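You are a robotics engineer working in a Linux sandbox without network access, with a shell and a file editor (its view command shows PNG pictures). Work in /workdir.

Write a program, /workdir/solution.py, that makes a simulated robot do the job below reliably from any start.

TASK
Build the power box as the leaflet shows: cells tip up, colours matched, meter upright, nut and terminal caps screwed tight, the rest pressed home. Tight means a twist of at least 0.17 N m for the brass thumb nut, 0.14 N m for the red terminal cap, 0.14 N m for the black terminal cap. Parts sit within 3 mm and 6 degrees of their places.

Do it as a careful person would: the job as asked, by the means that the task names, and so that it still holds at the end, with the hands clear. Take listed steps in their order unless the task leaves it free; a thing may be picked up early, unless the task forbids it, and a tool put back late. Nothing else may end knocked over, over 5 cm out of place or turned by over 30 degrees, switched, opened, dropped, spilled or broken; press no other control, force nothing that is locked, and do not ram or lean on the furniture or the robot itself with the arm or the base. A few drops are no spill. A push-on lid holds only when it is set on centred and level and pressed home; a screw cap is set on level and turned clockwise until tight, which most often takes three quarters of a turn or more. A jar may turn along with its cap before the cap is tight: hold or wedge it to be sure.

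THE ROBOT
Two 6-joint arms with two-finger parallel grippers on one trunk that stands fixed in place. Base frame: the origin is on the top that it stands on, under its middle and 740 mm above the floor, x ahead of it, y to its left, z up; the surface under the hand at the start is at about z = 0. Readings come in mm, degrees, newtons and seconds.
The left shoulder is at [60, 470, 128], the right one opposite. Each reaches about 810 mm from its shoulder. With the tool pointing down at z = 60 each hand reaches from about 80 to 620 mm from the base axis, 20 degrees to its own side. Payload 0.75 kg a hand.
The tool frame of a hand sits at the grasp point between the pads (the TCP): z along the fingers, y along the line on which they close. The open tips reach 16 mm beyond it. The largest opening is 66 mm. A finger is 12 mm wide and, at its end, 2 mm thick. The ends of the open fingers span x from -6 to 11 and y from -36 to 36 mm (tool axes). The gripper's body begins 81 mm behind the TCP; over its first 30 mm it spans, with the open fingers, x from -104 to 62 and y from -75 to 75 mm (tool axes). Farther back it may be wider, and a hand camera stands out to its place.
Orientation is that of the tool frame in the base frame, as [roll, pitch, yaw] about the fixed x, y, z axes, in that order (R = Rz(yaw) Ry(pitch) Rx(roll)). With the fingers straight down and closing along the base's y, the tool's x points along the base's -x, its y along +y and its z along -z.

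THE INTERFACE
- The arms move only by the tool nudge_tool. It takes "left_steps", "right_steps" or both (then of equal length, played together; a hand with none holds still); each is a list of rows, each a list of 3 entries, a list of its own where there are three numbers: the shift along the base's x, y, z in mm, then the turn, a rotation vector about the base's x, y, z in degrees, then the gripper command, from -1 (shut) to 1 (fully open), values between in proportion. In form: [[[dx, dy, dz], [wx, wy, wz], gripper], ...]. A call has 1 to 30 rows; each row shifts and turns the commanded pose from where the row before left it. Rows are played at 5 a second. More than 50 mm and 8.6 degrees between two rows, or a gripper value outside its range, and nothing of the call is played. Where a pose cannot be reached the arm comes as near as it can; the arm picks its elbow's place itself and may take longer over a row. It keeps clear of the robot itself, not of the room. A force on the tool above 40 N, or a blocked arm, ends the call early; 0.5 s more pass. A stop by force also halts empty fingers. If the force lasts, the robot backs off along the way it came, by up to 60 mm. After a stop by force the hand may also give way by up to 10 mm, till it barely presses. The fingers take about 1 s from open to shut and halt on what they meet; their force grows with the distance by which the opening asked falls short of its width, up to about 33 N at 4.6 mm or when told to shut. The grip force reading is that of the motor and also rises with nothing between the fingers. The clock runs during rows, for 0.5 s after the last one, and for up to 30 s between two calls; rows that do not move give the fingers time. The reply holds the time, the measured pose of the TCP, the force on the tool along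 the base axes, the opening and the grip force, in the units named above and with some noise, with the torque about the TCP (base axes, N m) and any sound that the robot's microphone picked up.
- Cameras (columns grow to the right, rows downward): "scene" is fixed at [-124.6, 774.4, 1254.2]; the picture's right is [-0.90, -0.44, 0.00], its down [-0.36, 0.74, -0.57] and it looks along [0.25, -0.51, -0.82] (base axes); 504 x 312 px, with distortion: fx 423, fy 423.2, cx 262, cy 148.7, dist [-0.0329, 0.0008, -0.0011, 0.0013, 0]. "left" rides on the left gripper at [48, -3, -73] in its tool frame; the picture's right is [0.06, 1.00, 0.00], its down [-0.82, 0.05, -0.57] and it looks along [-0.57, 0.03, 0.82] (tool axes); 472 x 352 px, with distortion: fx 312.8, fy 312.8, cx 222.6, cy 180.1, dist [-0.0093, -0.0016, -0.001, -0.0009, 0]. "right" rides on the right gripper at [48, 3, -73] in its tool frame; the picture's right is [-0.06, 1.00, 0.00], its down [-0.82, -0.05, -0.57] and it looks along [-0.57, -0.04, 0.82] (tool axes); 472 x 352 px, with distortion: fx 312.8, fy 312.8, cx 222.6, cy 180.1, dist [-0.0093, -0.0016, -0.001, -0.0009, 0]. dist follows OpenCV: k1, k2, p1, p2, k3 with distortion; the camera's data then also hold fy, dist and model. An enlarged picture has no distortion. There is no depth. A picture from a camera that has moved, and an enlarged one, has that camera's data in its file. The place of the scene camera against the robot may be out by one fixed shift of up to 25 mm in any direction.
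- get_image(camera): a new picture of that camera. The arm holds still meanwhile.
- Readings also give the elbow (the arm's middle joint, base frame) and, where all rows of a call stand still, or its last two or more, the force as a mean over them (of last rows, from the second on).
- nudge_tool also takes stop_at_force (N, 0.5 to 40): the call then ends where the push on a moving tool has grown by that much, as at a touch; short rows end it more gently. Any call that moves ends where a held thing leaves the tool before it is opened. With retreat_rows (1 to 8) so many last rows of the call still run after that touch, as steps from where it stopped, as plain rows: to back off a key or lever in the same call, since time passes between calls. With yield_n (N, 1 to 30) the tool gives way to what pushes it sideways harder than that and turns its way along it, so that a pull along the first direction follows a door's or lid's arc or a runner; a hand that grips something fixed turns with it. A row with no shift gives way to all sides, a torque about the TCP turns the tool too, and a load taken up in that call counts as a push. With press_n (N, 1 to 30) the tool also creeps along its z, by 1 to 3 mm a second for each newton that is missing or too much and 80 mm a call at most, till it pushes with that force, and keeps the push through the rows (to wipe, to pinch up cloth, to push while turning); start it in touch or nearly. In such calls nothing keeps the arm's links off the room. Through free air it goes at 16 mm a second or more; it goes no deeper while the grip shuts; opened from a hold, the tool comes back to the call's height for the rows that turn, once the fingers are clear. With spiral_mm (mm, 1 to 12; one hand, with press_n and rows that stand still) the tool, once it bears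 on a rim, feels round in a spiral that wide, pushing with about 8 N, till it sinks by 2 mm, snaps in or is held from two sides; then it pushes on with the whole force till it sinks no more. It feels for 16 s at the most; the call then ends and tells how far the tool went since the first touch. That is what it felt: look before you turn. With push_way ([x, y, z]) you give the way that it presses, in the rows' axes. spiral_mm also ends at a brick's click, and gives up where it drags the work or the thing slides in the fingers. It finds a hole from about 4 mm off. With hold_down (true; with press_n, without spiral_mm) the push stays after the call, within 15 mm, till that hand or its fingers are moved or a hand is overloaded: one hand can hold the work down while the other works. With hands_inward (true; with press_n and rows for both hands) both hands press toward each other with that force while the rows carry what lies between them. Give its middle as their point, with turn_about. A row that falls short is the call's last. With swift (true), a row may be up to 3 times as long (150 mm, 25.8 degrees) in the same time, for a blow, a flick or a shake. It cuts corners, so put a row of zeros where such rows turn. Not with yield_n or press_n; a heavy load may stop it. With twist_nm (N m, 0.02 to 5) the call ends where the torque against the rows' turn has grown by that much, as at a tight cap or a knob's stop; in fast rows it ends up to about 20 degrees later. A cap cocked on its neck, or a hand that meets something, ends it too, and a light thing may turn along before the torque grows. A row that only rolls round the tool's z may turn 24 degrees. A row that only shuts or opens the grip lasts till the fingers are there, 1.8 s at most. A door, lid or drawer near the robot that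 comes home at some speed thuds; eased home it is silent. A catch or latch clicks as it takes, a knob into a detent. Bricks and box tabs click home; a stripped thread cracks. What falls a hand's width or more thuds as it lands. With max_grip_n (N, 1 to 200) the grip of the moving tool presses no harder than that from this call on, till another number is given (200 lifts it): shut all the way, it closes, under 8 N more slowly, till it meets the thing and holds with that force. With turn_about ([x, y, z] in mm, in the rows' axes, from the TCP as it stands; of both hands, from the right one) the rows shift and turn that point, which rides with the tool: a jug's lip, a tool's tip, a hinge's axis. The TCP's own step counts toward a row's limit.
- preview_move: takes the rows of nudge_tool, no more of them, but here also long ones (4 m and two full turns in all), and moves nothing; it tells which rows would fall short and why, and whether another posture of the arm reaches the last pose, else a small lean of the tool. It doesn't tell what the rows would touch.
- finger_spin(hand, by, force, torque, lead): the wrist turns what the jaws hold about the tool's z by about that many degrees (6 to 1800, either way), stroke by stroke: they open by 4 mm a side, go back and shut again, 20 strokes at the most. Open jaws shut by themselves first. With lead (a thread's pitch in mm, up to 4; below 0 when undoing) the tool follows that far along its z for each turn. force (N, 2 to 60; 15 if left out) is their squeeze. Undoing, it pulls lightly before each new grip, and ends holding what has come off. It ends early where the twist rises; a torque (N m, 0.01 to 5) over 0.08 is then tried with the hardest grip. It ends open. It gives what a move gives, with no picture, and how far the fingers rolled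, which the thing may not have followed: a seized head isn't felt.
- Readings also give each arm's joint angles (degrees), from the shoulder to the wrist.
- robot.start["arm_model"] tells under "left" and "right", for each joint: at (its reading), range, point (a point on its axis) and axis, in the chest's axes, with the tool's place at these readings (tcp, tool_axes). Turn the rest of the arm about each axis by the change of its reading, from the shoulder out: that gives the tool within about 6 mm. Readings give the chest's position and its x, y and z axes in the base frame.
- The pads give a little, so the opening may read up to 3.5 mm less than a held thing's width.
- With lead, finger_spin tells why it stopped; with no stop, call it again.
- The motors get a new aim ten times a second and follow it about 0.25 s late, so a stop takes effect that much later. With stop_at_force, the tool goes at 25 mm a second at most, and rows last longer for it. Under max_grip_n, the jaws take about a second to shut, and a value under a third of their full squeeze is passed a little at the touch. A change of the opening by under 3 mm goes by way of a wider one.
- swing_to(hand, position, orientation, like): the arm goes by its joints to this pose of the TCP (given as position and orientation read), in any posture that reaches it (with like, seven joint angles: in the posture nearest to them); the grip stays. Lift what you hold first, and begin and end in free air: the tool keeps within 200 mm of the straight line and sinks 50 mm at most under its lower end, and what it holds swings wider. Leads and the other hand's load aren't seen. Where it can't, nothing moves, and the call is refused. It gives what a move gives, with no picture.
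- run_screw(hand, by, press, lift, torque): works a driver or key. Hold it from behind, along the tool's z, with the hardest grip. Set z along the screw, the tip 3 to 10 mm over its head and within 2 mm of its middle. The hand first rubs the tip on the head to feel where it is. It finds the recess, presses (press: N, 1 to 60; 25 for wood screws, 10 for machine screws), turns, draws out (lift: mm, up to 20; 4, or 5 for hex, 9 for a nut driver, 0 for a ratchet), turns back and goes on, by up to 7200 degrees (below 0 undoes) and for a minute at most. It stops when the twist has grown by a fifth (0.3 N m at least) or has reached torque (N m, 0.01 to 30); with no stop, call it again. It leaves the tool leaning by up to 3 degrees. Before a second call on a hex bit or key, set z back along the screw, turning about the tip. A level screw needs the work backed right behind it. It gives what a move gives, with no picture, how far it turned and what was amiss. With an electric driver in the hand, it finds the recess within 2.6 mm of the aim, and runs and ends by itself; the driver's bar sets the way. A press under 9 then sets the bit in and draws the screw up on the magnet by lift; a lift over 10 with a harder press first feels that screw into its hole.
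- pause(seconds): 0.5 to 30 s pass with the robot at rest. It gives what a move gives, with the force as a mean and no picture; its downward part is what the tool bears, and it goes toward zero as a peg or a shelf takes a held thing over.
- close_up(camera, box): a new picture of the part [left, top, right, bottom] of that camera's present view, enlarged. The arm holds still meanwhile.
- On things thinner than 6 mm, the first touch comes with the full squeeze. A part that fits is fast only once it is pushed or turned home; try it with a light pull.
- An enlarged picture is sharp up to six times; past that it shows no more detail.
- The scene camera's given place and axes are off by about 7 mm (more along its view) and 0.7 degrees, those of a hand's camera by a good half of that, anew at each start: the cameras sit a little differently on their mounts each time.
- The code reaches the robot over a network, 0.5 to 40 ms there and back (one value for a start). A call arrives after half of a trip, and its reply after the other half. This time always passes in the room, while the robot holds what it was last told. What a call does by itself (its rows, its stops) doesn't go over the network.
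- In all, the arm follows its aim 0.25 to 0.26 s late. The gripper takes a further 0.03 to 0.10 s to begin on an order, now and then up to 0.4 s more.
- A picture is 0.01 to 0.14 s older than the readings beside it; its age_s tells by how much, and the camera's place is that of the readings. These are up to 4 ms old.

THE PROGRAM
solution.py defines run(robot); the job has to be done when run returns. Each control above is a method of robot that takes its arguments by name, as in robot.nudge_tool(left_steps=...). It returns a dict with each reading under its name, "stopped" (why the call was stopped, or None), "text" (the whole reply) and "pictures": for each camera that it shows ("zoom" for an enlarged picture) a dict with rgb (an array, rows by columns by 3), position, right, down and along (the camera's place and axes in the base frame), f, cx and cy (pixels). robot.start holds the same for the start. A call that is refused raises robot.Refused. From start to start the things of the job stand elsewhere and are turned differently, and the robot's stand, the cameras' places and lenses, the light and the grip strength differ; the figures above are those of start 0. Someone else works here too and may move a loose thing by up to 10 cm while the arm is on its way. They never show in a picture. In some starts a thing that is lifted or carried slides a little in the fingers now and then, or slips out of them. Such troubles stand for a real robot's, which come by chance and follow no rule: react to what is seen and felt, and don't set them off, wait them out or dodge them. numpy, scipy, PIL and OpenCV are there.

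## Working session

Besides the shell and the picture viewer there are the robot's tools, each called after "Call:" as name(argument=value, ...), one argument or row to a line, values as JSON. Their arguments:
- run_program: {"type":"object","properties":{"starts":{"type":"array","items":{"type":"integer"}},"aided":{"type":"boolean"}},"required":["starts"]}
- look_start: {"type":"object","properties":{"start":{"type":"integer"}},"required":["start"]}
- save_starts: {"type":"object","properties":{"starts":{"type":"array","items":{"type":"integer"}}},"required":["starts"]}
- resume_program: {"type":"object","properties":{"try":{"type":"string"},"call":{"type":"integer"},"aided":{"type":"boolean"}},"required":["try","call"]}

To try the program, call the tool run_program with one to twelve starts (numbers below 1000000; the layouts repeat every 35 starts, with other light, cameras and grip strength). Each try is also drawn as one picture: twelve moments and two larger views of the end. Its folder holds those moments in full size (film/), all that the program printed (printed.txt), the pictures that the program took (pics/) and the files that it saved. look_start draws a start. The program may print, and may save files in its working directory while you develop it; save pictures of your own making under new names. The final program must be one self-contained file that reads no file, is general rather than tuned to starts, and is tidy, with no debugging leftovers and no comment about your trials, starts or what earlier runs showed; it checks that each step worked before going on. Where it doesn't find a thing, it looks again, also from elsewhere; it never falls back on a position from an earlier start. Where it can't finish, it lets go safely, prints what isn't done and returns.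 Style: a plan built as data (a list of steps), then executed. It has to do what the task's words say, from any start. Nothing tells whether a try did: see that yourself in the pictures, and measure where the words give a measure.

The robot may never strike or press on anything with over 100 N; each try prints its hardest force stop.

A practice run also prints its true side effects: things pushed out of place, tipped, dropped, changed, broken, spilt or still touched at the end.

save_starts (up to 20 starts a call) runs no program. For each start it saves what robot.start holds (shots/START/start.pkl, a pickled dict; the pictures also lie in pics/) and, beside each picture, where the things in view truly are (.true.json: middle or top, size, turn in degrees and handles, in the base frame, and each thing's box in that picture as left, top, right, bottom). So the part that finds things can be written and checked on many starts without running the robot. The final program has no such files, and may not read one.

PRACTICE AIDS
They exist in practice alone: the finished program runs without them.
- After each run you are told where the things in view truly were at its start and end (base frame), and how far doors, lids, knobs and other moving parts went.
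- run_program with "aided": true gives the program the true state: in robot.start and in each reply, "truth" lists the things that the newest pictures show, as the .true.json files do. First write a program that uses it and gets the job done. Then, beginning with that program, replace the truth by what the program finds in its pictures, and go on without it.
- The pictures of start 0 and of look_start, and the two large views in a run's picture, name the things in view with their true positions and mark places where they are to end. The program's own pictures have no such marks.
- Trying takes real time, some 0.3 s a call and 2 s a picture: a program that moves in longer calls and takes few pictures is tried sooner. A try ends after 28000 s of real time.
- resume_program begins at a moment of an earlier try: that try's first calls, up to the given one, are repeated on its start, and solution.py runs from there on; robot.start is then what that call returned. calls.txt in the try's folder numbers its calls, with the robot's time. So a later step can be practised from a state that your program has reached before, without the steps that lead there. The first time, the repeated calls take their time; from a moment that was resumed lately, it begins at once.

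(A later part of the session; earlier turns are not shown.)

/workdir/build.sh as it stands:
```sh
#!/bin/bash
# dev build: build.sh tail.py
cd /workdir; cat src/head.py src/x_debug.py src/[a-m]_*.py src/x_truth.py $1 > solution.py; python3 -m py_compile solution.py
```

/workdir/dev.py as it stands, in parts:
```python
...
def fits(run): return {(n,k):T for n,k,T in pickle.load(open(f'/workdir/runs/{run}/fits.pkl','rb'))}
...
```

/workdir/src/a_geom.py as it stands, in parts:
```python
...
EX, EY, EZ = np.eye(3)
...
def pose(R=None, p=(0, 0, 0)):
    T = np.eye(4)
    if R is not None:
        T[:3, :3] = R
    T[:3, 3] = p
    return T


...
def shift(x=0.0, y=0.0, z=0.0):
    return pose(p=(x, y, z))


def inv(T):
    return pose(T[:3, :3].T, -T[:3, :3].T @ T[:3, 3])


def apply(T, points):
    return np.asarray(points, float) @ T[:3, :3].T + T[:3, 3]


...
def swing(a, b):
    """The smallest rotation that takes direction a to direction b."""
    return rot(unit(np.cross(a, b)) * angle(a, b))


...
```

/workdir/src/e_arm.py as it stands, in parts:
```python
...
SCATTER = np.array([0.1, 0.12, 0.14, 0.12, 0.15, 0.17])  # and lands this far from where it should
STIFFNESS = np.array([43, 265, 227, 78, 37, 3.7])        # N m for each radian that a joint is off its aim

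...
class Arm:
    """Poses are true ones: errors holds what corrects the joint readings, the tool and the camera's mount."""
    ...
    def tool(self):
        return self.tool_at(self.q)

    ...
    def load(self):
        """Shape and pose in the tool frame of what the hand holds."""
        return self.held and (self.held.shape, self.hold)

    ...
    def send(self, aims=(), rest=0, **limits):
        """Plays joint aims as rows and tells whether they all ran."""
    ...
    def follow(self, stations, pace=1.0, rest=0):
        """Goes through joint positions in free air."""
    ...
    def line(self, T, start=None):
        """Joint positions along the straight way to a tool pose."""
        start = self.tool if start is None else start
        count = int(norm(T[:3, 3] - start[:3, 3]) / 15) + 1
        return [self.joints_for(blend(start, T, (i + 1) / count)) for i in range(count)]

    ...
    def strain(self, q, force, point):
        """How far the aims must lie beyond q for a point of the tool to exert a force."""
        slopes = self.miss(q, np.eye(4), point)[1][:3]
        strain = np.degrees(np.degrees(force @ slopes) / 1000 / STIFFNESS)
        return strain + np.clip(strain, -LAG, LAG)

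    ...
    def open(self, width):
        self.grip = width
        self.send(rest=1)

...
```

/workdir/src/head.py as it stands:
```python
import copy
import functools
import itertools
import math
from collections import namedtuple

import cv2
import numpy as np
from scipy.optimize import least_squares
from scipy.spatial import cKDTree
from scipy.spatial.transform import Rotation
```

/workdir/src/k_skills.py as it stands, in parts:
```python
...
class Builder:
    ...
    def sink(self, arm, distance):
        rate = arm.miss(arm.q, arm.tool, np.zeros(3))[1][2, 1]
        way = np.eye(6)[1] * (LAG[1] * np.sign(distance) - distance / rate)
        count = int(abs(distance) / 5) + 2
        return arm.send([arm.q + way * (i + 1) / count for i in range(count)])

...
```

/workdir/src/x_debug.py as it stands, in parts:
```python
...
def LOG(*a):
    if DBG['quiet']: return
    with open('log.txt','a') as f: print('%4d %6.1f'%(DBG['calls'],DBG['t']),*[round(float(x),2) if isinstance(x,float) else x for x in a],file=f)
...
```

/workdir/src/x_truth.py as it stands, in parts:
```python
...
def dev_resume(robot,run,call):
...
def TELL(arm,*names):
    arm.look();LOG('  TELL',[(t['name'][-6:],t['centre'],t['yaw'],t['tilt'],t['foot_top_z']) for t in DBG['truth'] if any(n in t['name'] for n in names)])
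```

Call:
resume_program(
  try="014_start3",
  call=215,
  aided=true,
)

```text
start 3: the program ran to its end; ended at 323 s after 93 calls; force stops 0; side effects: pb nut is still touched; picture: runs/017_start3/film.png
truly, at the start (base frame, mm): power box base middle [347.0, 4.0, 53.0], turned 87.0 degrees; battery cell middle [48.0, 105.0, 33.0], turned 110.0 degrees; battery cell middle [246.0, 30.0, 33.0], turned -178.0 degrees; battery cell middle [193.0, 133.0, 33.0], turned 162.0 degrees; battery cell middle [70.0, 173.0, 33.0], turned -2.0 degrees; contact plate middle [186.0, -151.0, 14.0], turned -104.0 degrees; brass thumb nut middle [189.0, -2.0, 8.0], turned 25.0 degrees; red fuse middle [290.0, 397.0, 17.0], turned -66.0 degrees; blue fuse middle [237.0, 95.0, 17.0], turned 77.0 degrees; yellow fuse middle [398.0, 238.0, 17.0], turned -6.0 degrees; relay middle [322.0, 232.0, 24.0], turned -33.0 degrees; relay middle [473.0, 346.0, 18.0], turned 62.0 degrees; finned charger middle [130.0, 91.0, 8.0], turned -3.0 degrees; power box hood middle [490.0, -238.0, 68.0], turned 173.0 degrees; volt meter middle [91.0, -210.0, 13.0], turned 160.0 degrees; charging outlet middle [242.0, -263.0, 13.0], turned -124.0 degrees
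truly, at the end (base frame, mm): power box base middle [346.0, 4.0, 53.0], turned 87.0 degrees; battery cell middle [372.0, -22.0, 52.0], turned 143.0 degrees; battery cell middle [318.0, -19.0, 53.0], turned 62.0 degrees; battery cell middle [315.0, -71.0, 52.0], turned 129.0 degrees; battery cell middle [70.0, 173.0, 33.0], turned -2.0 degrees; contact plate middle [343.0, -46.0, 89.0], turned -93.0 degrees; brass thumb nut middle [344.0, -47.0, 100.0], turned -16.0 degrees; red fuse middle [290.0, 397.0, 17.0], turned -66.0 degrees; blue fuse middle [237.0, 95.0, 17.0], turned 77.0 degrees; relay middle [473.0, 346.0, 18.0], turned 62.0 degrees; finned charger middle [130.0, 91.0, 8.0], turned -3.0 degrees; power box hood middle [490.0, -238.0, 68.0], turned 173.0 degrees; volt meter middle [91.0, -210.0, 13.0], turned 160.0 degrees; charging outlet middle [242.0, -263.0, 13.0], turned -124.0 degrees; switch knob middle [322.0, -267.0, 9.0], turned 77.0 degrees; red terminal cap middle [143.0, -341.0, 10.0], turned -32.0 degrees
```

```bash
cd /workdir; cat runs/017*/log.txt | sed -E 's/F \[[^]]*\] M \[[^,]*,[^,]*,/Mz/' | awk '/ > /{l=$0;sub(/.*\} /,"",l)} / q /{$1="";$2="";print $0, l} /TELL/{print} /heard/{print}' | sed -E 's/\.0([],])/\1/g; s/ +/ /g'
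```

```text
 q [ 58.32 34.81 60.02 -5.61 86.61 164.4 ] [-0.21 -0.74 2.56 0.44 -2.62 0.45] [343.44 -41.75 118.17] Mz 0.04] w 23.6 21.2 
 q [ 58.33 34.99 60.09 -5.74 86.86 164.59] [-0.21 -0.9 2.63 0.57 -3.03 0.62] [343.1 -42.94 116.23] Mz 0.05] w 23.6 20.5 
 q [ 58.36 34.62 60.89 -5.78 85.8 164.72] [-0.24 -0.5 1.96 0.6 -2.12 0.62] [343.33 -42.37 115.32] Mz 0.06] w 23.9 21.4 
 q [ 58.33 34.96 60.53 -5.66 86.17 164.76] [-0.21 -0.82 2.45 0.49 -2.65 0.55] [343.24 -42.24 114.16] Mz 0.07] w 23.9 21.4 
 q [ 58.29 34.95 60.78 -5.66 85.93 164.74] [-0.18 -0.79 2.34 0.49 -2.57 0.66] [343.44 -42.54 112.96] Mz 0.01] w 23.9 20.7 
 q [ 58.3 34.79 61.14 -5.66 85.75 164.97] [-0.19 -0.6 2.11 0.48 -2.55 0.49] [342.93 -43.13 112.55] Mz 0.04] w 23.9 21.1 
 q [ 57.87 33.91 62.88 -4.56 83.78 -15.78] [ 0.25 0.3 0.49 -0.61 -0.72 0.98] [343.52 -43.62 111.29] Mz 0.01] w 23.9 21.1 
 43 297.3 TELL [('x base', [346, 4, 53], 87, 0, [0, 106]), ('mb nut', [344, -47, 101], 93, 0, [93, 108])]
 q -12.71 0.92 [343.51 -43.65 111.26] Mz 0.03] w 23.9 20.9 
 q -9.63 0.84 [343.51 -43.55 111.29] Mz 0.04] w 23.9 21.4 
 q -6.41 0.61 [343.49 -43.57 111.27] Mz 0.02] w 23.9 21.0 
 47 299.5 TELL [('x base', [346, 4, 53], 87, 0, [0, 106]), ('mb nut', [344, -47, 101], 84, 0, [93, 108])]
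 q -3.51 0.71 [343.48 -43.58 111.29] Mz 0.05] w 23.9 21.4 
 q -0.5 0.71 [343.56 -43.41 111.03] Mz 0] w 23.9 21.2 
 q 2.3 0.9 [343.54 -43.32 111.04] Mz 0.05] w 23.9 21.2 
 51 301.6 TELL [('x base', [346, 4, 53], 87, 0, [0, 106]), ('mb nut', [344, -47, 101], 74, 0, [93, 108])]
 q 5.42 0.78 [343.51 -43.36 110.97] Mz 0] w 23.9 20.8 
 q 8.55 0.65 [343.5 -43.37 110.96] Mz 0.04] w 23.9 20.6 
 q 11.42 0.79 [343.48 -43.36 110.99] Mz 0.02] w 23.9 20.5 
 55 303.8 TELL [('x base', [346, 4, 53], 87, 0, [0, 106]), ('mb nut', [344, -47, 101], 65, 0, [93, 108])]
 q 14.26 0.94 [343.46 -43.38 110.97] Mz 0] w 23.9 20.9 
 q 17.42 0.79 [343.44 -43.29 110.95] Mz 0.05] w 23.9 21.1 
 q 20.35 0.86 [343.42 -43.3 110.93] Mz 0.02] w 23.9 21.2 
 59 305.9 TELL [('x base', [346, 4, 53], 87, 0, [0, 106]), ('mb nut', [344, -47, 101], 56, 0, [93, 108])]
 q 23.41 0.79 [343.39 -43.32 110.9 ] Mz 0.03] w 23.9 20.6 
 q 26.5 0.7 [343.37 -43.31 110.91] Mz 0.03] w 23.9 21.5 
 q 29.48 0.73 [343.35 -43.33 110.87] Mz 0] w 23.9 21.0 
 63 308.1 TELL [('x base', [346, 4, 53], 87, 0, [0, 106]), ('mb nut', [344, -47, 101], 47, 0, [93, 108])]
 q 32.78 0.43 [343.33 -43.33 110.88] Mz 0.05] w 23.9 21.5 
 q 35.64 0.56 [343.29 -43.37 111.19] Mz 0.05] w 23.9 21.0 
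 q 38.51 0.7 [343.38 -43.36 111.21] Mz 0.07] w 23.9 21.3 
 67 310.2 TELL [('x base', [346, 4, 53], 87, 0, [0, 106]), ('mb nut', [344, -47, 101], 38, 0, [93, 108])]
 q 41.59 0.62 [343.37 -43.35 111.22] Mz 0.03] w 23.9 21.0 
 q 44.51 0.69 [343.34 -43.35 111.2 ] Mz 0.02] w 23.9 21.2 
 q 47.82 0.38 [343.33 -43.35 111.2 ] Mz 0.03] w 23.9 20.7 
 71 312.4 TELL [('x base', [346, 4, 53], 87, 0, [0, 106]), ('mb nut', [344, -47, 100], 28, 0, [93, 108])]
 q 50.69 0.52 [343.29 -43.28 111.21] Mz 0.12] w 23.9 20.4 
 q 53.85 0.35 [343.18 -43.26 111.13] Mz 0.03] w 23.9 20.7 
 q 56.66 0.54 [343.26 -43.26 111.12] Mz 0.03] w 23.9 21.0 
 75 314.6 TELL [('x base', [346, 4, 53], 87, 0, [0, 106]), ('mb nut', [344, -47, 100], 19, 0, [93, 108])]
 q 59.56 0.65 [343.25 -43.25 111.12] Mz 0.03] w 23.9 20.4 
 q 62.73 0.47 [343.23 -43.24 111.13] Mz 0.13] w 23.9 21.6 
 q 65.56 0.64 [343.21 -43.24 111.11] Mz 0.08] w 23.9 21.2 
 79 316.7 TELL [('x base', [346, 4, 53], 87, 0, [0, 106]), ('mb nut', [344, -47, 100], 10, 0, [93, 108])]
 q 68.5 0.71 [343.09 -43.23 111.09] Mz 0.13] w 23.9 21.1 
 q 71.49 0.72 [343.08 -43.22 111.09] Mz 0.11] w 23.9 21.3 
 q 74.37 0.83 [343.06 -43.21 111.09] Mz 0.1] w 23.9 21.0 
 83 319.0 TELL [('x base', [346, 4, 53], 87, 0, [0, 106]), ('mb nut', [344, -47, 100], 2, 0, [93, 108])]
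 q 77.47 0.74 [343.05 -43.19 111.08] Mz 0.09] w 23.9 21.3 
 q 80.51 0.69 [343.03 -43.2 111.15] Mz 0.15] w 23.9 21.3 
 q 83.47 0.74 [343.02 -43.17 111.17] Mz 0.13] w 23.9 21.0 
 87 321.1 TELL [('x base', [346, 4, 53], 87, 0, [0, 106]), ('mb nut', [344, -47, 100], -7, 0, [93, 108])]
 q 86.28 0.92 [343.01 -43.17 111.05] Mz 0.13] w 23.9 21.0 
 q 89.35 0.86 [343. -43.14 111.06] Mz 0.16] w 23.9 21.3 
 q 92.32 0.88 [342.99 -43.13 111.06] Mz 0.18] w 23.9 20.9 
 91 323.2 TELL [('x base', [346, 4, 53], 87, 0, [0, 106]), ('mb nut', [344, -47, 100], -16, 0, [93, 108])]
```

```bash
cd /workdir && sed -i 's/78, 37, 3.7\])        #/78, 37, 10.4])       #/' src/e_arm.py
cat > /tmp/e.py <<'E'
def run(robot):
    B=dev_resume(robot,'014_start5',85);a=B.arms[1]
    H=[T for n,k,T in pickle.load(open('/workdir/runs/014_start5/fits.pkl','rb')) if k=='hood'][-1]
    a.grip=a.opening;a.follow(a.line(shift(z=30)@a.tool));a.open(0);R=a.tool[:3,:3];R=swing(R[:,2],-EZ)@R
    pt=np.array([3.5,0,16])
    def over(x,y,z): return pose(R,apply(H,[x,y,z])-R@pt)
    def force(F):
        a.send(np.linspace(a.aim,a.q+a.strain(a.q,H[:3,:3]@F,pt),3)[1:]);LOG('force',F,apply(inv(H)@a.tool,pt),a.heard);a.heard=[]
    for x,y in((74,0),(55,42),(-40,0)):
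        a.follow(a.line(over(x,y,160)));a.follow(a.line(over(x,y,108)),.4);B.sink(a,6);LOG('AT',x,y)
        for f in(4,10,20,8): force(np.array([0,0,-f]))
        TELL(a,'hood','base')
        for w in(EY,-EY,EX,-EX):
            for f in(2,4,6,0): force(w*f-EZ*8)
            TELL(a,'hood','base')
        a.send([a.q]);a.follow(a.line(over(x,y,160)));TELL(a,'hood','base')
E
./build.sh /tmp/e.py; grep -n "^  85" runs/014_start5/log.txt | cut -c1-150
```

```text
106:  85   97.2       > nudge_ {'right_steps': 1} [277.97 -80.64 190.29] F [-1.9 -5.4 -1.8] M [0.14, -0.01, 0.03] w 25.8 0.1  
```

Call:
resume_program(
  try="014_start5",
  call=84,
  aided=true,
)

```text
start 5: the program ran to its end; ended at 173 s after 97 calls; force stops 0; side effects: none; picture: runs/018_start5/film.png
truly, at the start (base frame, mm): power box base middle [273.0, -79.0, 53.0], turned -85.0 degrees; battery cell middle [119.0, 307.0, 33.0], turned 34.0 degrees; battery cell middle [238.0, 318.0, 9.0], turned 179.0 degrees; battery cell middle [51.0, 203.0, 33.0], turned 30.0 degrees; battery cell middle [382.0, 234.0, 38.0], turned 72.0 degrees; battery cell middle [167.0, 200.0, 33.0], turned -73.0 degrees; battery cell middle [129.0, 251.0, 33.0], turned -65.0 degrees; contact plate middle [246.0, -285.0, 14.0], turned -93.0 degrees; red fuse middle [397.0, 56.0, 17.0], turned 64.0 degrees; blue fuse middle [369.0, -18.0, 17.0], turned -1.0 degrees; yellow fuse middle [145.0, -83.0, 17.0], turned -63.0 degrees; relay middle [124.0, 16.0, 18.0], turned 122.0 degrees; relay middle [416.0, 8.0, 18.0], turned -174.0 degrees; finned charger middle [325.0, 334.0, 8.0], turned 115.0 degrees; power box hood middle [371.0, -326.0, 68.0], turned -82.0 degrees; volt meter middle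 [91.0, -122.0, 13.0], turned 11.0 degrees
truly, at the end (base frame, mm): power box base middle [273.0, -79.0, 53.0], turned -85.0 degrees; battery cell middle [119.0, 307.0, 33.0], turned 34.0 degrees; battery cell middle [238.0, 318.0, 9.0], turned 179.0 degrees; battery cell middle [51.0, 203.0, 33.0], turned 30.0 degrees; battery cell middle [167.0, 200.0, 33.0], turned -73.0 degrees; battery cell middle [129.0, 251.0, 33.0], turned -65.0 degrees; contact plate middle [246.0, -285.0, 14.0], turned -93.0 degrees; blue fuse middle [369.0, -18.0, 17.0], turned -1.0 degrees; yellow fuse middle [145.0, -83.0, 17.0], turned -63.0 degrees; relay middle [124.0, 16.0, 18.0], turned 122.0 degrees; relay middle [416.0, 8.0, 18.0], turned -174.0 degrees; finned charger middle [325.0, 334.0, 8.0], turned 115.0 degrees; power box hood middle [273.0, -79.0, 80.0], turned -85.0 degrees; volt meter middle [91.0, -122.0, 13.0], turned 11.0 degrees; charging outlet middle [534.0, -265.0, 13.0], turned 170.0 degrees; switch knob middle [139.0, -265.0, 9.0], turned 143.0 degrees
```

```bash
cd /workdir; cat runs/018*/log.txt | awk '/ > /{l=$0;sub(/.*F /,"",l);sub(/ M.*/,"",l)} / force \[/{$1="";$2="";$3="";print $0, l} /TELL|AT/{print}' | sed -E 's/\.0([],])/\1/g; s/ +/ /g; s/\[\]//'
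```

```text
 5 101.7 AT 74 0
 [ 0 0 -4] [ 74.14 -0.43 105.99]  [0.3 0.4 9.5]
 [ 0 0 -10] [ 74.17 -0.35 106. ]  [ 3.6 4.3 21.6]
 [ 0 0 -20] [ 74.24 -0.36 105.91]  [-0.6 -0.5 30.3]
 [ 0 0 -8] [ 74.08 -0.44 106.02]  [ 2.9 3.6 19.1]
 10 105.5 TELL [('x base', [272, -79, 53], -85, 0, [0, 106]), ('x hood', [272, -79, 80], -85, 0, [12, 148])]
 [ 0. 2. -8.] [ 74.09 -0.34 106.02]  [-4.3 -1.5 17.8]
 [ 0. 4. -8.] [ 73.97 -0.35 106.05]  [-8.9 -3.2 19.6]
 [ 0. 6. -8.] [ 73.43 1.01 106.05]  [-9.1 0.9 22.1]
 [ 0. 0. -8.] [ 73.36 1.53 105.85]  [ 3.9 3.4 19.5]
 15 109.3 TELL [('x base', [273, -79, 53], -85, 0, [0, 106]), ('x hood', [273, -79, 80], -85, 0, [12, 148])]
 [-0. -2. -8.] [ 73.5 1.52 105.87]  [ 7.4 5.9 18.7]
 [-0. -4. -8.] [ 73.57 1.51 105.77]  [ 9.8 6.4 16.8]
 [-0. -6. -8.] [ 73.76 1.07 105.78]  [14. 8.1 15.2]
 [-0. -0. -8.] [ 73.54 1.09 105.88]  [ 3.2 4.6 19.1]
 20 113.1 TELL [('x base', [272, -79, 53], -85, 0, [0, 106]), ('x hood', [272, -79, 80], -85, 0, [12, 148])]
 [ 2. 0. -8.] [ 73.51 1.07 105.89]  [ 6.2 12.4 18.6]
 [ 4. 0. -8.] [ 73.58 1.1 105.91]  [ 5. 13.5 17.3]
 [ 6. 0. -8.] [ 74.34 0.97 106.33]  [ 4.4 17.1 15.7]
 [ 0. 0. -8.] [ 74.72 0.93 106.14]  [ 4.1 5.6 20. ]
 25 116.9 TELL [('x base', [272, -79, 53], -85, 0, [0, 106]), ('x hood', [272, -79, 80], -85, 0, [12, 148])]
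 [-2. -0. -8.] [ 74.75 0.91 106.16]  [ 1.6 -2.1 21.5]
 [-4. -0. -8.] [ 74.64 0.88 106.08]  [ 1.8 -4.9 21.5]
 [-6. -0. -8.] [ 71.74 1.48 106.09]  [ 1.4 -5.8 18.7]
 [-0. -0. -8.] [ 71.37 1.5 106.11]  [-0.6 -1.4 15.1]
 30 120.8 TELL [('x base', [273, -79, 53], -85, 0, [0, 106]), ('x hood', [273, -79, 80], -85, 0, [12, 148])]
 33 122.8 TELL [('x base', [273, -79, 53], -85, 0, [0, 106]), ('x hood', [273, -79, 80], -85, 0, [12, 148])]
 36 126.5 AT 55 42
 [ 0 0 -4] [ 52.17 43.41 105.1 ]  [ 4.3 6.7 13.6]
 [ 0 0 -10] [ 52.24 43.43 105.11]  [ 5.9 6.9 20.4]
 [ 0 0 -20] [ 52.33 43.55 105.11]  [ 7.6 9.4 31.1]
 [ 0 0 -8] [ 52.22 43.45 105.11]  [ 5.4 5.8 17. ]
 41 130.2 TELL [('x base', [273, -79, 53], -85, 0, [0, 106]), ('x hood', [273, -79, 80], -85, 0, [12, 148])]
 [ 0. 2. -8.] [ 52.12 43.47 105.21]  [-5.2 -2.1 15.8]
 [ 0. 4. -8.] [ 52.1 43.47 105.22]  [-9.1 -2.4 15. ]
 [ 0. 6. -8.] [ 51.92 44.32 105.11]  [-7.5 1.7 19.8]
 [ 0. 0. -8.] [ 52.07 43.77 104.92]  [-0.1 -0.8 13.9]
 46 134.1 TELL [('x base', [273, -79, 53], -85, 0, [0, 106]), ('x hood', [273, -79, 80], -85, 0, [12, 148])]
 [-0. -2. -8.] [ 52.33 43.34 104.93]  [ 7.6 3.4 12.2]
 [-0. -4. -8.] [ 52.52 42.89 104.84]  [ 9.9 4.6 11.9]
 [-0. -6. -8.] [ 53.08 40.98 105.04]  [10.7 4.1 13.4]
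 [-0. -0. -8.] [ 52.88 41. 105.14]  [ 3.6 5.9 17.3]
 51 138.0 TELL [('x base', [273, -79, 53], -85, 0, [0, 106]), ('x hood', [273, -79, 80], -85, 0, [12, 148])]
 [ 2. 0. -8.] [ 52.75 41.01 105.25]  [ 4.8 11.1 17.3]
 [ 4. 0. -8.] [ 52.75 41.01 105.25]  [ 2.2 10.4 13.2]
 [ 6. 0. -8.] [ 56.5 40.5 105.17]  [-1. 7.1 12.2]
 [ 0. 0. -8.] [ 57.43 40.18 104.98]  [-1. -1.9 13.8]
 56 141.8 TELL [('x base', [273, -79, 53], -85, 0, [0, 106]), ('x hood', [273, -79, 80], -85, 0, [12, 148])]
 [-2. -0. -8.] [ 57.42 40.08 104.98]  [ 1.1 -2.2 16.4]
 [-4. -0. -8.] [ 57.51 40.12 104.87]  [ 2.8 -4.3 19.5]
 [-6. -0. -8.] [ 56.01 40.58 104.97]  [ 1.9 -7.6 19. ]
 [-0. -0. -8.] [ 55.61 40.62 105.06]  [ 3.6 6.2 17.7]
 61 145.6 TELL [('x base', [273, -79, 53], -85, 0, [0, 106]), ('x hood', [273, -79, 80], -85, 0, [12, 148])]
 64 147.6 TELL [('x base', [273, -79, 53], -85, 0, [0, 106]), ('x hood', [273, -79, 80], -85, 0, [12, 148])]
 67 151.8 AT -40 0
 [ 0 0 -4] [-40.74 1.47 103.67]  [ 5.7 10.9 13.9]
 [ 0 0 -10] [-40.69 1.59 103.68]  [ 1.5 -0.4 16.1]
 [ 0 0 -20] [-40.7 1.72 103.68]  [ 4.2 9.9 33. ]
 [ 0 0 -8] [-40.74 1.62 103.69]  [ 3.8 6.9 18.7]
 72 155.5 TELL [('x base', [273, -79, 53], -85, 0, [0, 106]), ('x hood', [273, -79, 80], -85, 0, [12, 148])]
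 [ 0. 2. -8.] [-40.81 1.55 103.8 ]  [-1.2 6. 21.2]
 [ 0. 4. -8.] [-40.98 1.59 103.91]  [-7.5 0.2 18.2]
 [ 0. 6. -8.] [-41.04 1.7 103.93]  [-8.7 2.7 20.4]
 [ 0. 0. -8.] [-40.87 1.66 103.74]  [-1. -0.4 13.5]
 77 159.3 TELL [('x base', [273, -79, 53], -85, 0, [0, 106]), ('x hood', [273, -79, 80], -85, 0, [12, 148])]
 [-0. -2. -8.] [-40.69 1.66 103.65]  [10.5 15. 17. ]
 [-0. -4. -8.] [-40.59 1.65 103.55]  [14.5 16. 15.7]
 [-0. -6. -8.] [-40.49 1.75 103.65]  [14.6 14.4 16. ]
 [-0. -0. -8.] [-40.77 0.94 103.86]  [-0.2 2.3 15.6]
 82 163.2 TELL [('x base', [273, -79, 53], -85, 0, [0, 106]), ('x hood', [273, -79, 80], -85, 0, [12, 148])]
 [ 2. 0. -8.] [-40.79 0.94 103.87]  [ 0.5 5.9 11.6]
 [ 4. 0. -8.] [-39.85 0.83 103.97]  [-0.3 8.7 10.6]
 [ 6. 0. -8.] [-35.9 0.59 104.06]  [-3.9 5.3 10.7]
 [ 0. 0. -8.] [-35.16 0.21 103.78]  [ 4.5 6.6 18.8]
 87 167.0 TELL [('x base', [273, -79, 53], -85, 0, [0, 106]), ('x hood', [273, -79, 80], -85, 0, [12, 148])]
 [-2. -0. -8.] [-35.16 0.24 103.78]  [ -2.8 -10.9 13.1]
 [-4. -0. -8.] [-35.12 0.15 103.69]  [ -0.2 -10.3 17.3]
 [-6. -0. -8.] [-37.84 0.73 103.89]  [ 3.4 -4.5 17.4]
 [-0. -0. -8.] [-38.39 0.78 104. ]  [ 3.4 9.2 17.7]
 92 170.8 TELL [('x base', [273, -79, 53], -85, 0, [0, 106]), ('x hood', [273, -79, 80], -85, 0, [12, 148])]
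 95 172.8 TELL [('x base', [273, -79, 53], -85, 0, [0, 106]), ('x hood', [273, -79, 80], -85, 0, [12, 148])]
```

```bash
cd /workdir && awk '$1>=100 && $1<=120' runs/014_start6/log.txt | sed 's/stops so far.*//; s/nudge_ {.right_steps.: //' | cut -c1-150 | grep -v -E "sight|travel"; awk '$1>=108 && $1<=119' runs/014_start5/log.txt | sed 's/stops so far.*//; s/nudge_ {.right_steps.: //' | cut -c1-150 | grep ' > '
```

```text
 100  113.2       > 1} [238.29  69.7   34.86] F [-0.6 -7.4  2.8] M [0.31, 0.03, 0.13] w 34.3 33.1  
 100  113.2   gripped 34.3 of 36
 101  116.2       > 12} [367.18 -83.6  172.4 ] F [1.7 4.3 3.8] M [-0.26, 0.25, -0.1] w 34.3 32.9  
 102  116.2   gauge view 40 0.18 115 [-0.65 -0.7   1.55  0.23 -1.06 -1.6 ] [9.4 0.1 35.0 | 156.1 9.4 -71.6]
 104  117.0       > 1} [368.37 -86.79 169.39] F [ 7.4 13.4  0.1] M [-0.34, 0.1, -0.08] w 34.3 33.0  
 105  118.1       > 3} [367.29 -86.95 159.68] F [0.3 1.2 5. ] M [-0.27, 0.21, -0.06] w 34.3 33.2  
 106  118.1    settle [ 1.27 -0.74  0.    0.22 -0.62 -0.34]
 107  118.8       > 1} [368.69 -87.46 154.67] F [-4.2 -4.7  0.8] M [-0.1, 0.19, -0.09] w 34.3 32.6  
 107  118.8    settle [ 0.42  0.18  0.    0.25 -0.55 -0.05]
 107  118.8   over [0.1 -0.4 18.7 | -0.3 0.1 0.0]
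 108  120.0       > 3} [369.39 -87.46 149.06] F [0.3 1.6 4.8] M [-0.36, 0.07, -0.08] w 34.3 33.3  
 108  120.0   sunk [0.4 0.1 13.0 | -0.7 -0.2 -0.3]
 109  120.9       > 2} [369.29 -87.96 146.65] F [2.2 3.9 4.5] M [0.16, -0.23, 0.05] w 34.3 32.7  heard: pop / 
 109  120.9   SUNK 0 4.43 [0.9 -0.3 10.6 | -1.2 -0.2 -0.7]
 110  120.9   TRUTH meter [ 0.52  0.3  11.  ] yaw -96.0 tilt 4 [111.0, 139.0] carrier [345.0, -10.0, 80.0] -91.0 {}
 111  121.8       > 2} [368.61 -89.13 138.66] F [3.4 3.9 5.6] M [-0.21, 0.16, -0.13] w 34.3 33.0  
 111  121.8   pushed 3 [2.3 -0.7 2.6 | -0.7 -0.5 -0.7]
 112  122.7       > 2} [368.41 -88.73 137.25] F [2.1 3.5 5.6] M [0.34, -0.42, 0.27] w 34.3 33.2  heard: snap / 
 112  122.7   pushed 6 [1.8 -0.8 1.2 | -0.6 -0.4 -0.4]
 113  123.6       > 2} [368.32 -88.73 137.15] F [ 1.8  4.7 13.1] M [0.22, -0.24, 0.19] w 34.3 33.1  
 113  123.6   pushed 10 [1.8 -0.9 1.1 | -0.6 -0.4 -0.5]
 114  123.6   TRUTH meter [-0.09  0.3   1.3 ] yaw -96.0 tilt 1 [102.0, 129.0] carrier [345.0, -11.0, 81.0] -91.0 {}
 115  124.6       > 2} [368.32 -88.83 137.15] F [ 7.6 10.1 19.6] M [0.11, 0.03, 0.03] w 34.3 33.0  
 115  124.6   pushed 14 [1.9 -0.9 1.1 | -0.6 -0.4 -0.5]
 116  125.5       > 2} [368.32 -88.93 137.15] F [ 5.7  4.5 16.2] M [0.68, -0.3, 0.3] w 34.6 33.2  
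 116  125.5   pushed 18 [2.1 -0.9 1.1 | -0.5 -0.5 -0.4]
 117  126.4       > 2} [368.12 -89.03 137.06] F [12.4 16.3 25.7] M [0.55, -0.16, 0.22] w 34.6 32.9  
 117  126.4   pushed 22 [2.3 -1.0 1.0 | -0.4 -0.8 -0.4]
 118  127.1       > 1} [368.22 -89.03 137.16] F [-2.6 -4.3 -3.8] M [0.21, -0.15, 0.16] w 34.6 32.4  
 119  128.1       > 1} [368.62 -89.83 136.96] F [-4.1 -5.3 -3.6] M [0.24, -0.17, 0.13] w 40.5 0.1  
 120  129.6       > 5} [370.33 -89.64 177.21] F [ 1.7  2.5 -6.2] M [0.26, -0.21, 0.07] w 40.5 0.1  
 108  120.1       > 1} [ 312.43 -151.86  160.53] F [3.1 3.3 1. ] M [-0.28, 0.16, 0.03] w 34.5 23.0  
 109  121.3       > 3} [ 312.65 -151.34  154.58] F [ 0.5 -0.7  3.2] M [0.18, -0.18, -0.01] w 34.5 22.6  
 110  122.2       > 2} [ 311.04 -153.52  151.32] F [0.3 1.9 4. ] M [-0.1, 0.08, 0.03] w 34.5 23.4  
 112  123.2       > 2} [ 311.15 -153.51  146.64] F [2.3 2.3 5.2] M [-0.21, 0.29, -0.02] w 34.5 22.6  
 113  124.2       > 2} [ 311.56 -153.1   141.08] F [ 4.   5.2 12.2] M [-0.31, 0.04, 0.03] w 34.5 23.0  heard: snap, pop
 114  125.1       > 2} [ 311.56 -153.2   140.99] F [ 7.7  9.5 18.3] M [-0.19, 0.25, -0.06] w 34.5 22.9  
 116  126.1       > 2} [ 311.56 -153.2   140.9 ] F [ 4.7  5.8 19.7] M [-0.03, 0.16, -0.02] w 34.5 23.3  
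 117  127.0       > 2} [ 311.36 -153.2   140.11] F [ 8.2 10.2 21.6] M [-0.14, 0.1, 0.01] w 34.5 22.8  
 118  128.0       > 2} [ 311.16 -153.29  138.89] F [ 5.   7.5 24. ] M [0.38, -0.16, -0.01] w 34.8 23.4  
 119  128.7       > 1} [ 310.96 -153.09  138.8 ] F [ 1.6  1.4 -3.2] M [0.14, -0.31, 0.01] w 34.8 22.9  
```

```bash
cd /workdir && ls && wc -l src/*.py && cat build.sh
```

```text
__pycache__
base.pkl
build.sh
cal11.pkl
cal11.py
calib.py
dev.py
fake.py
kin.pkl
lg
mont.py
pics
plot.py
py
routes.py
runs
shots
solution.py
src
start0
stats.py
stitch.py
  137 src/a_geom.py
  130 src/b_shape.py
   56 src/c_jaws.py
   45 src/c_parts.py
  221 src/d_vision.py
  212 src/e_arm.py
   58 src/f_calib.py
   88 src/g_kinds.py
  106 src/h_bench.py
   12 src/head.py
  105 src/i_route.py
  151 src/k_skills.py
   37 src/kin0.py
   20 src/m_plan.py
  128 src/old_geom.py
   18 src/x_debug.py
   54 src/x_simple.py
   87 src/x_truth.py
 1665 total
#!/bin/bash
# dev build: build.sh tail.py
cd /workdir; cat src/head.py src/x_debug.py src/[a-m]_*.py src/x_truth.py $1 > solution.py; python3 -m py_compile solution.py
```

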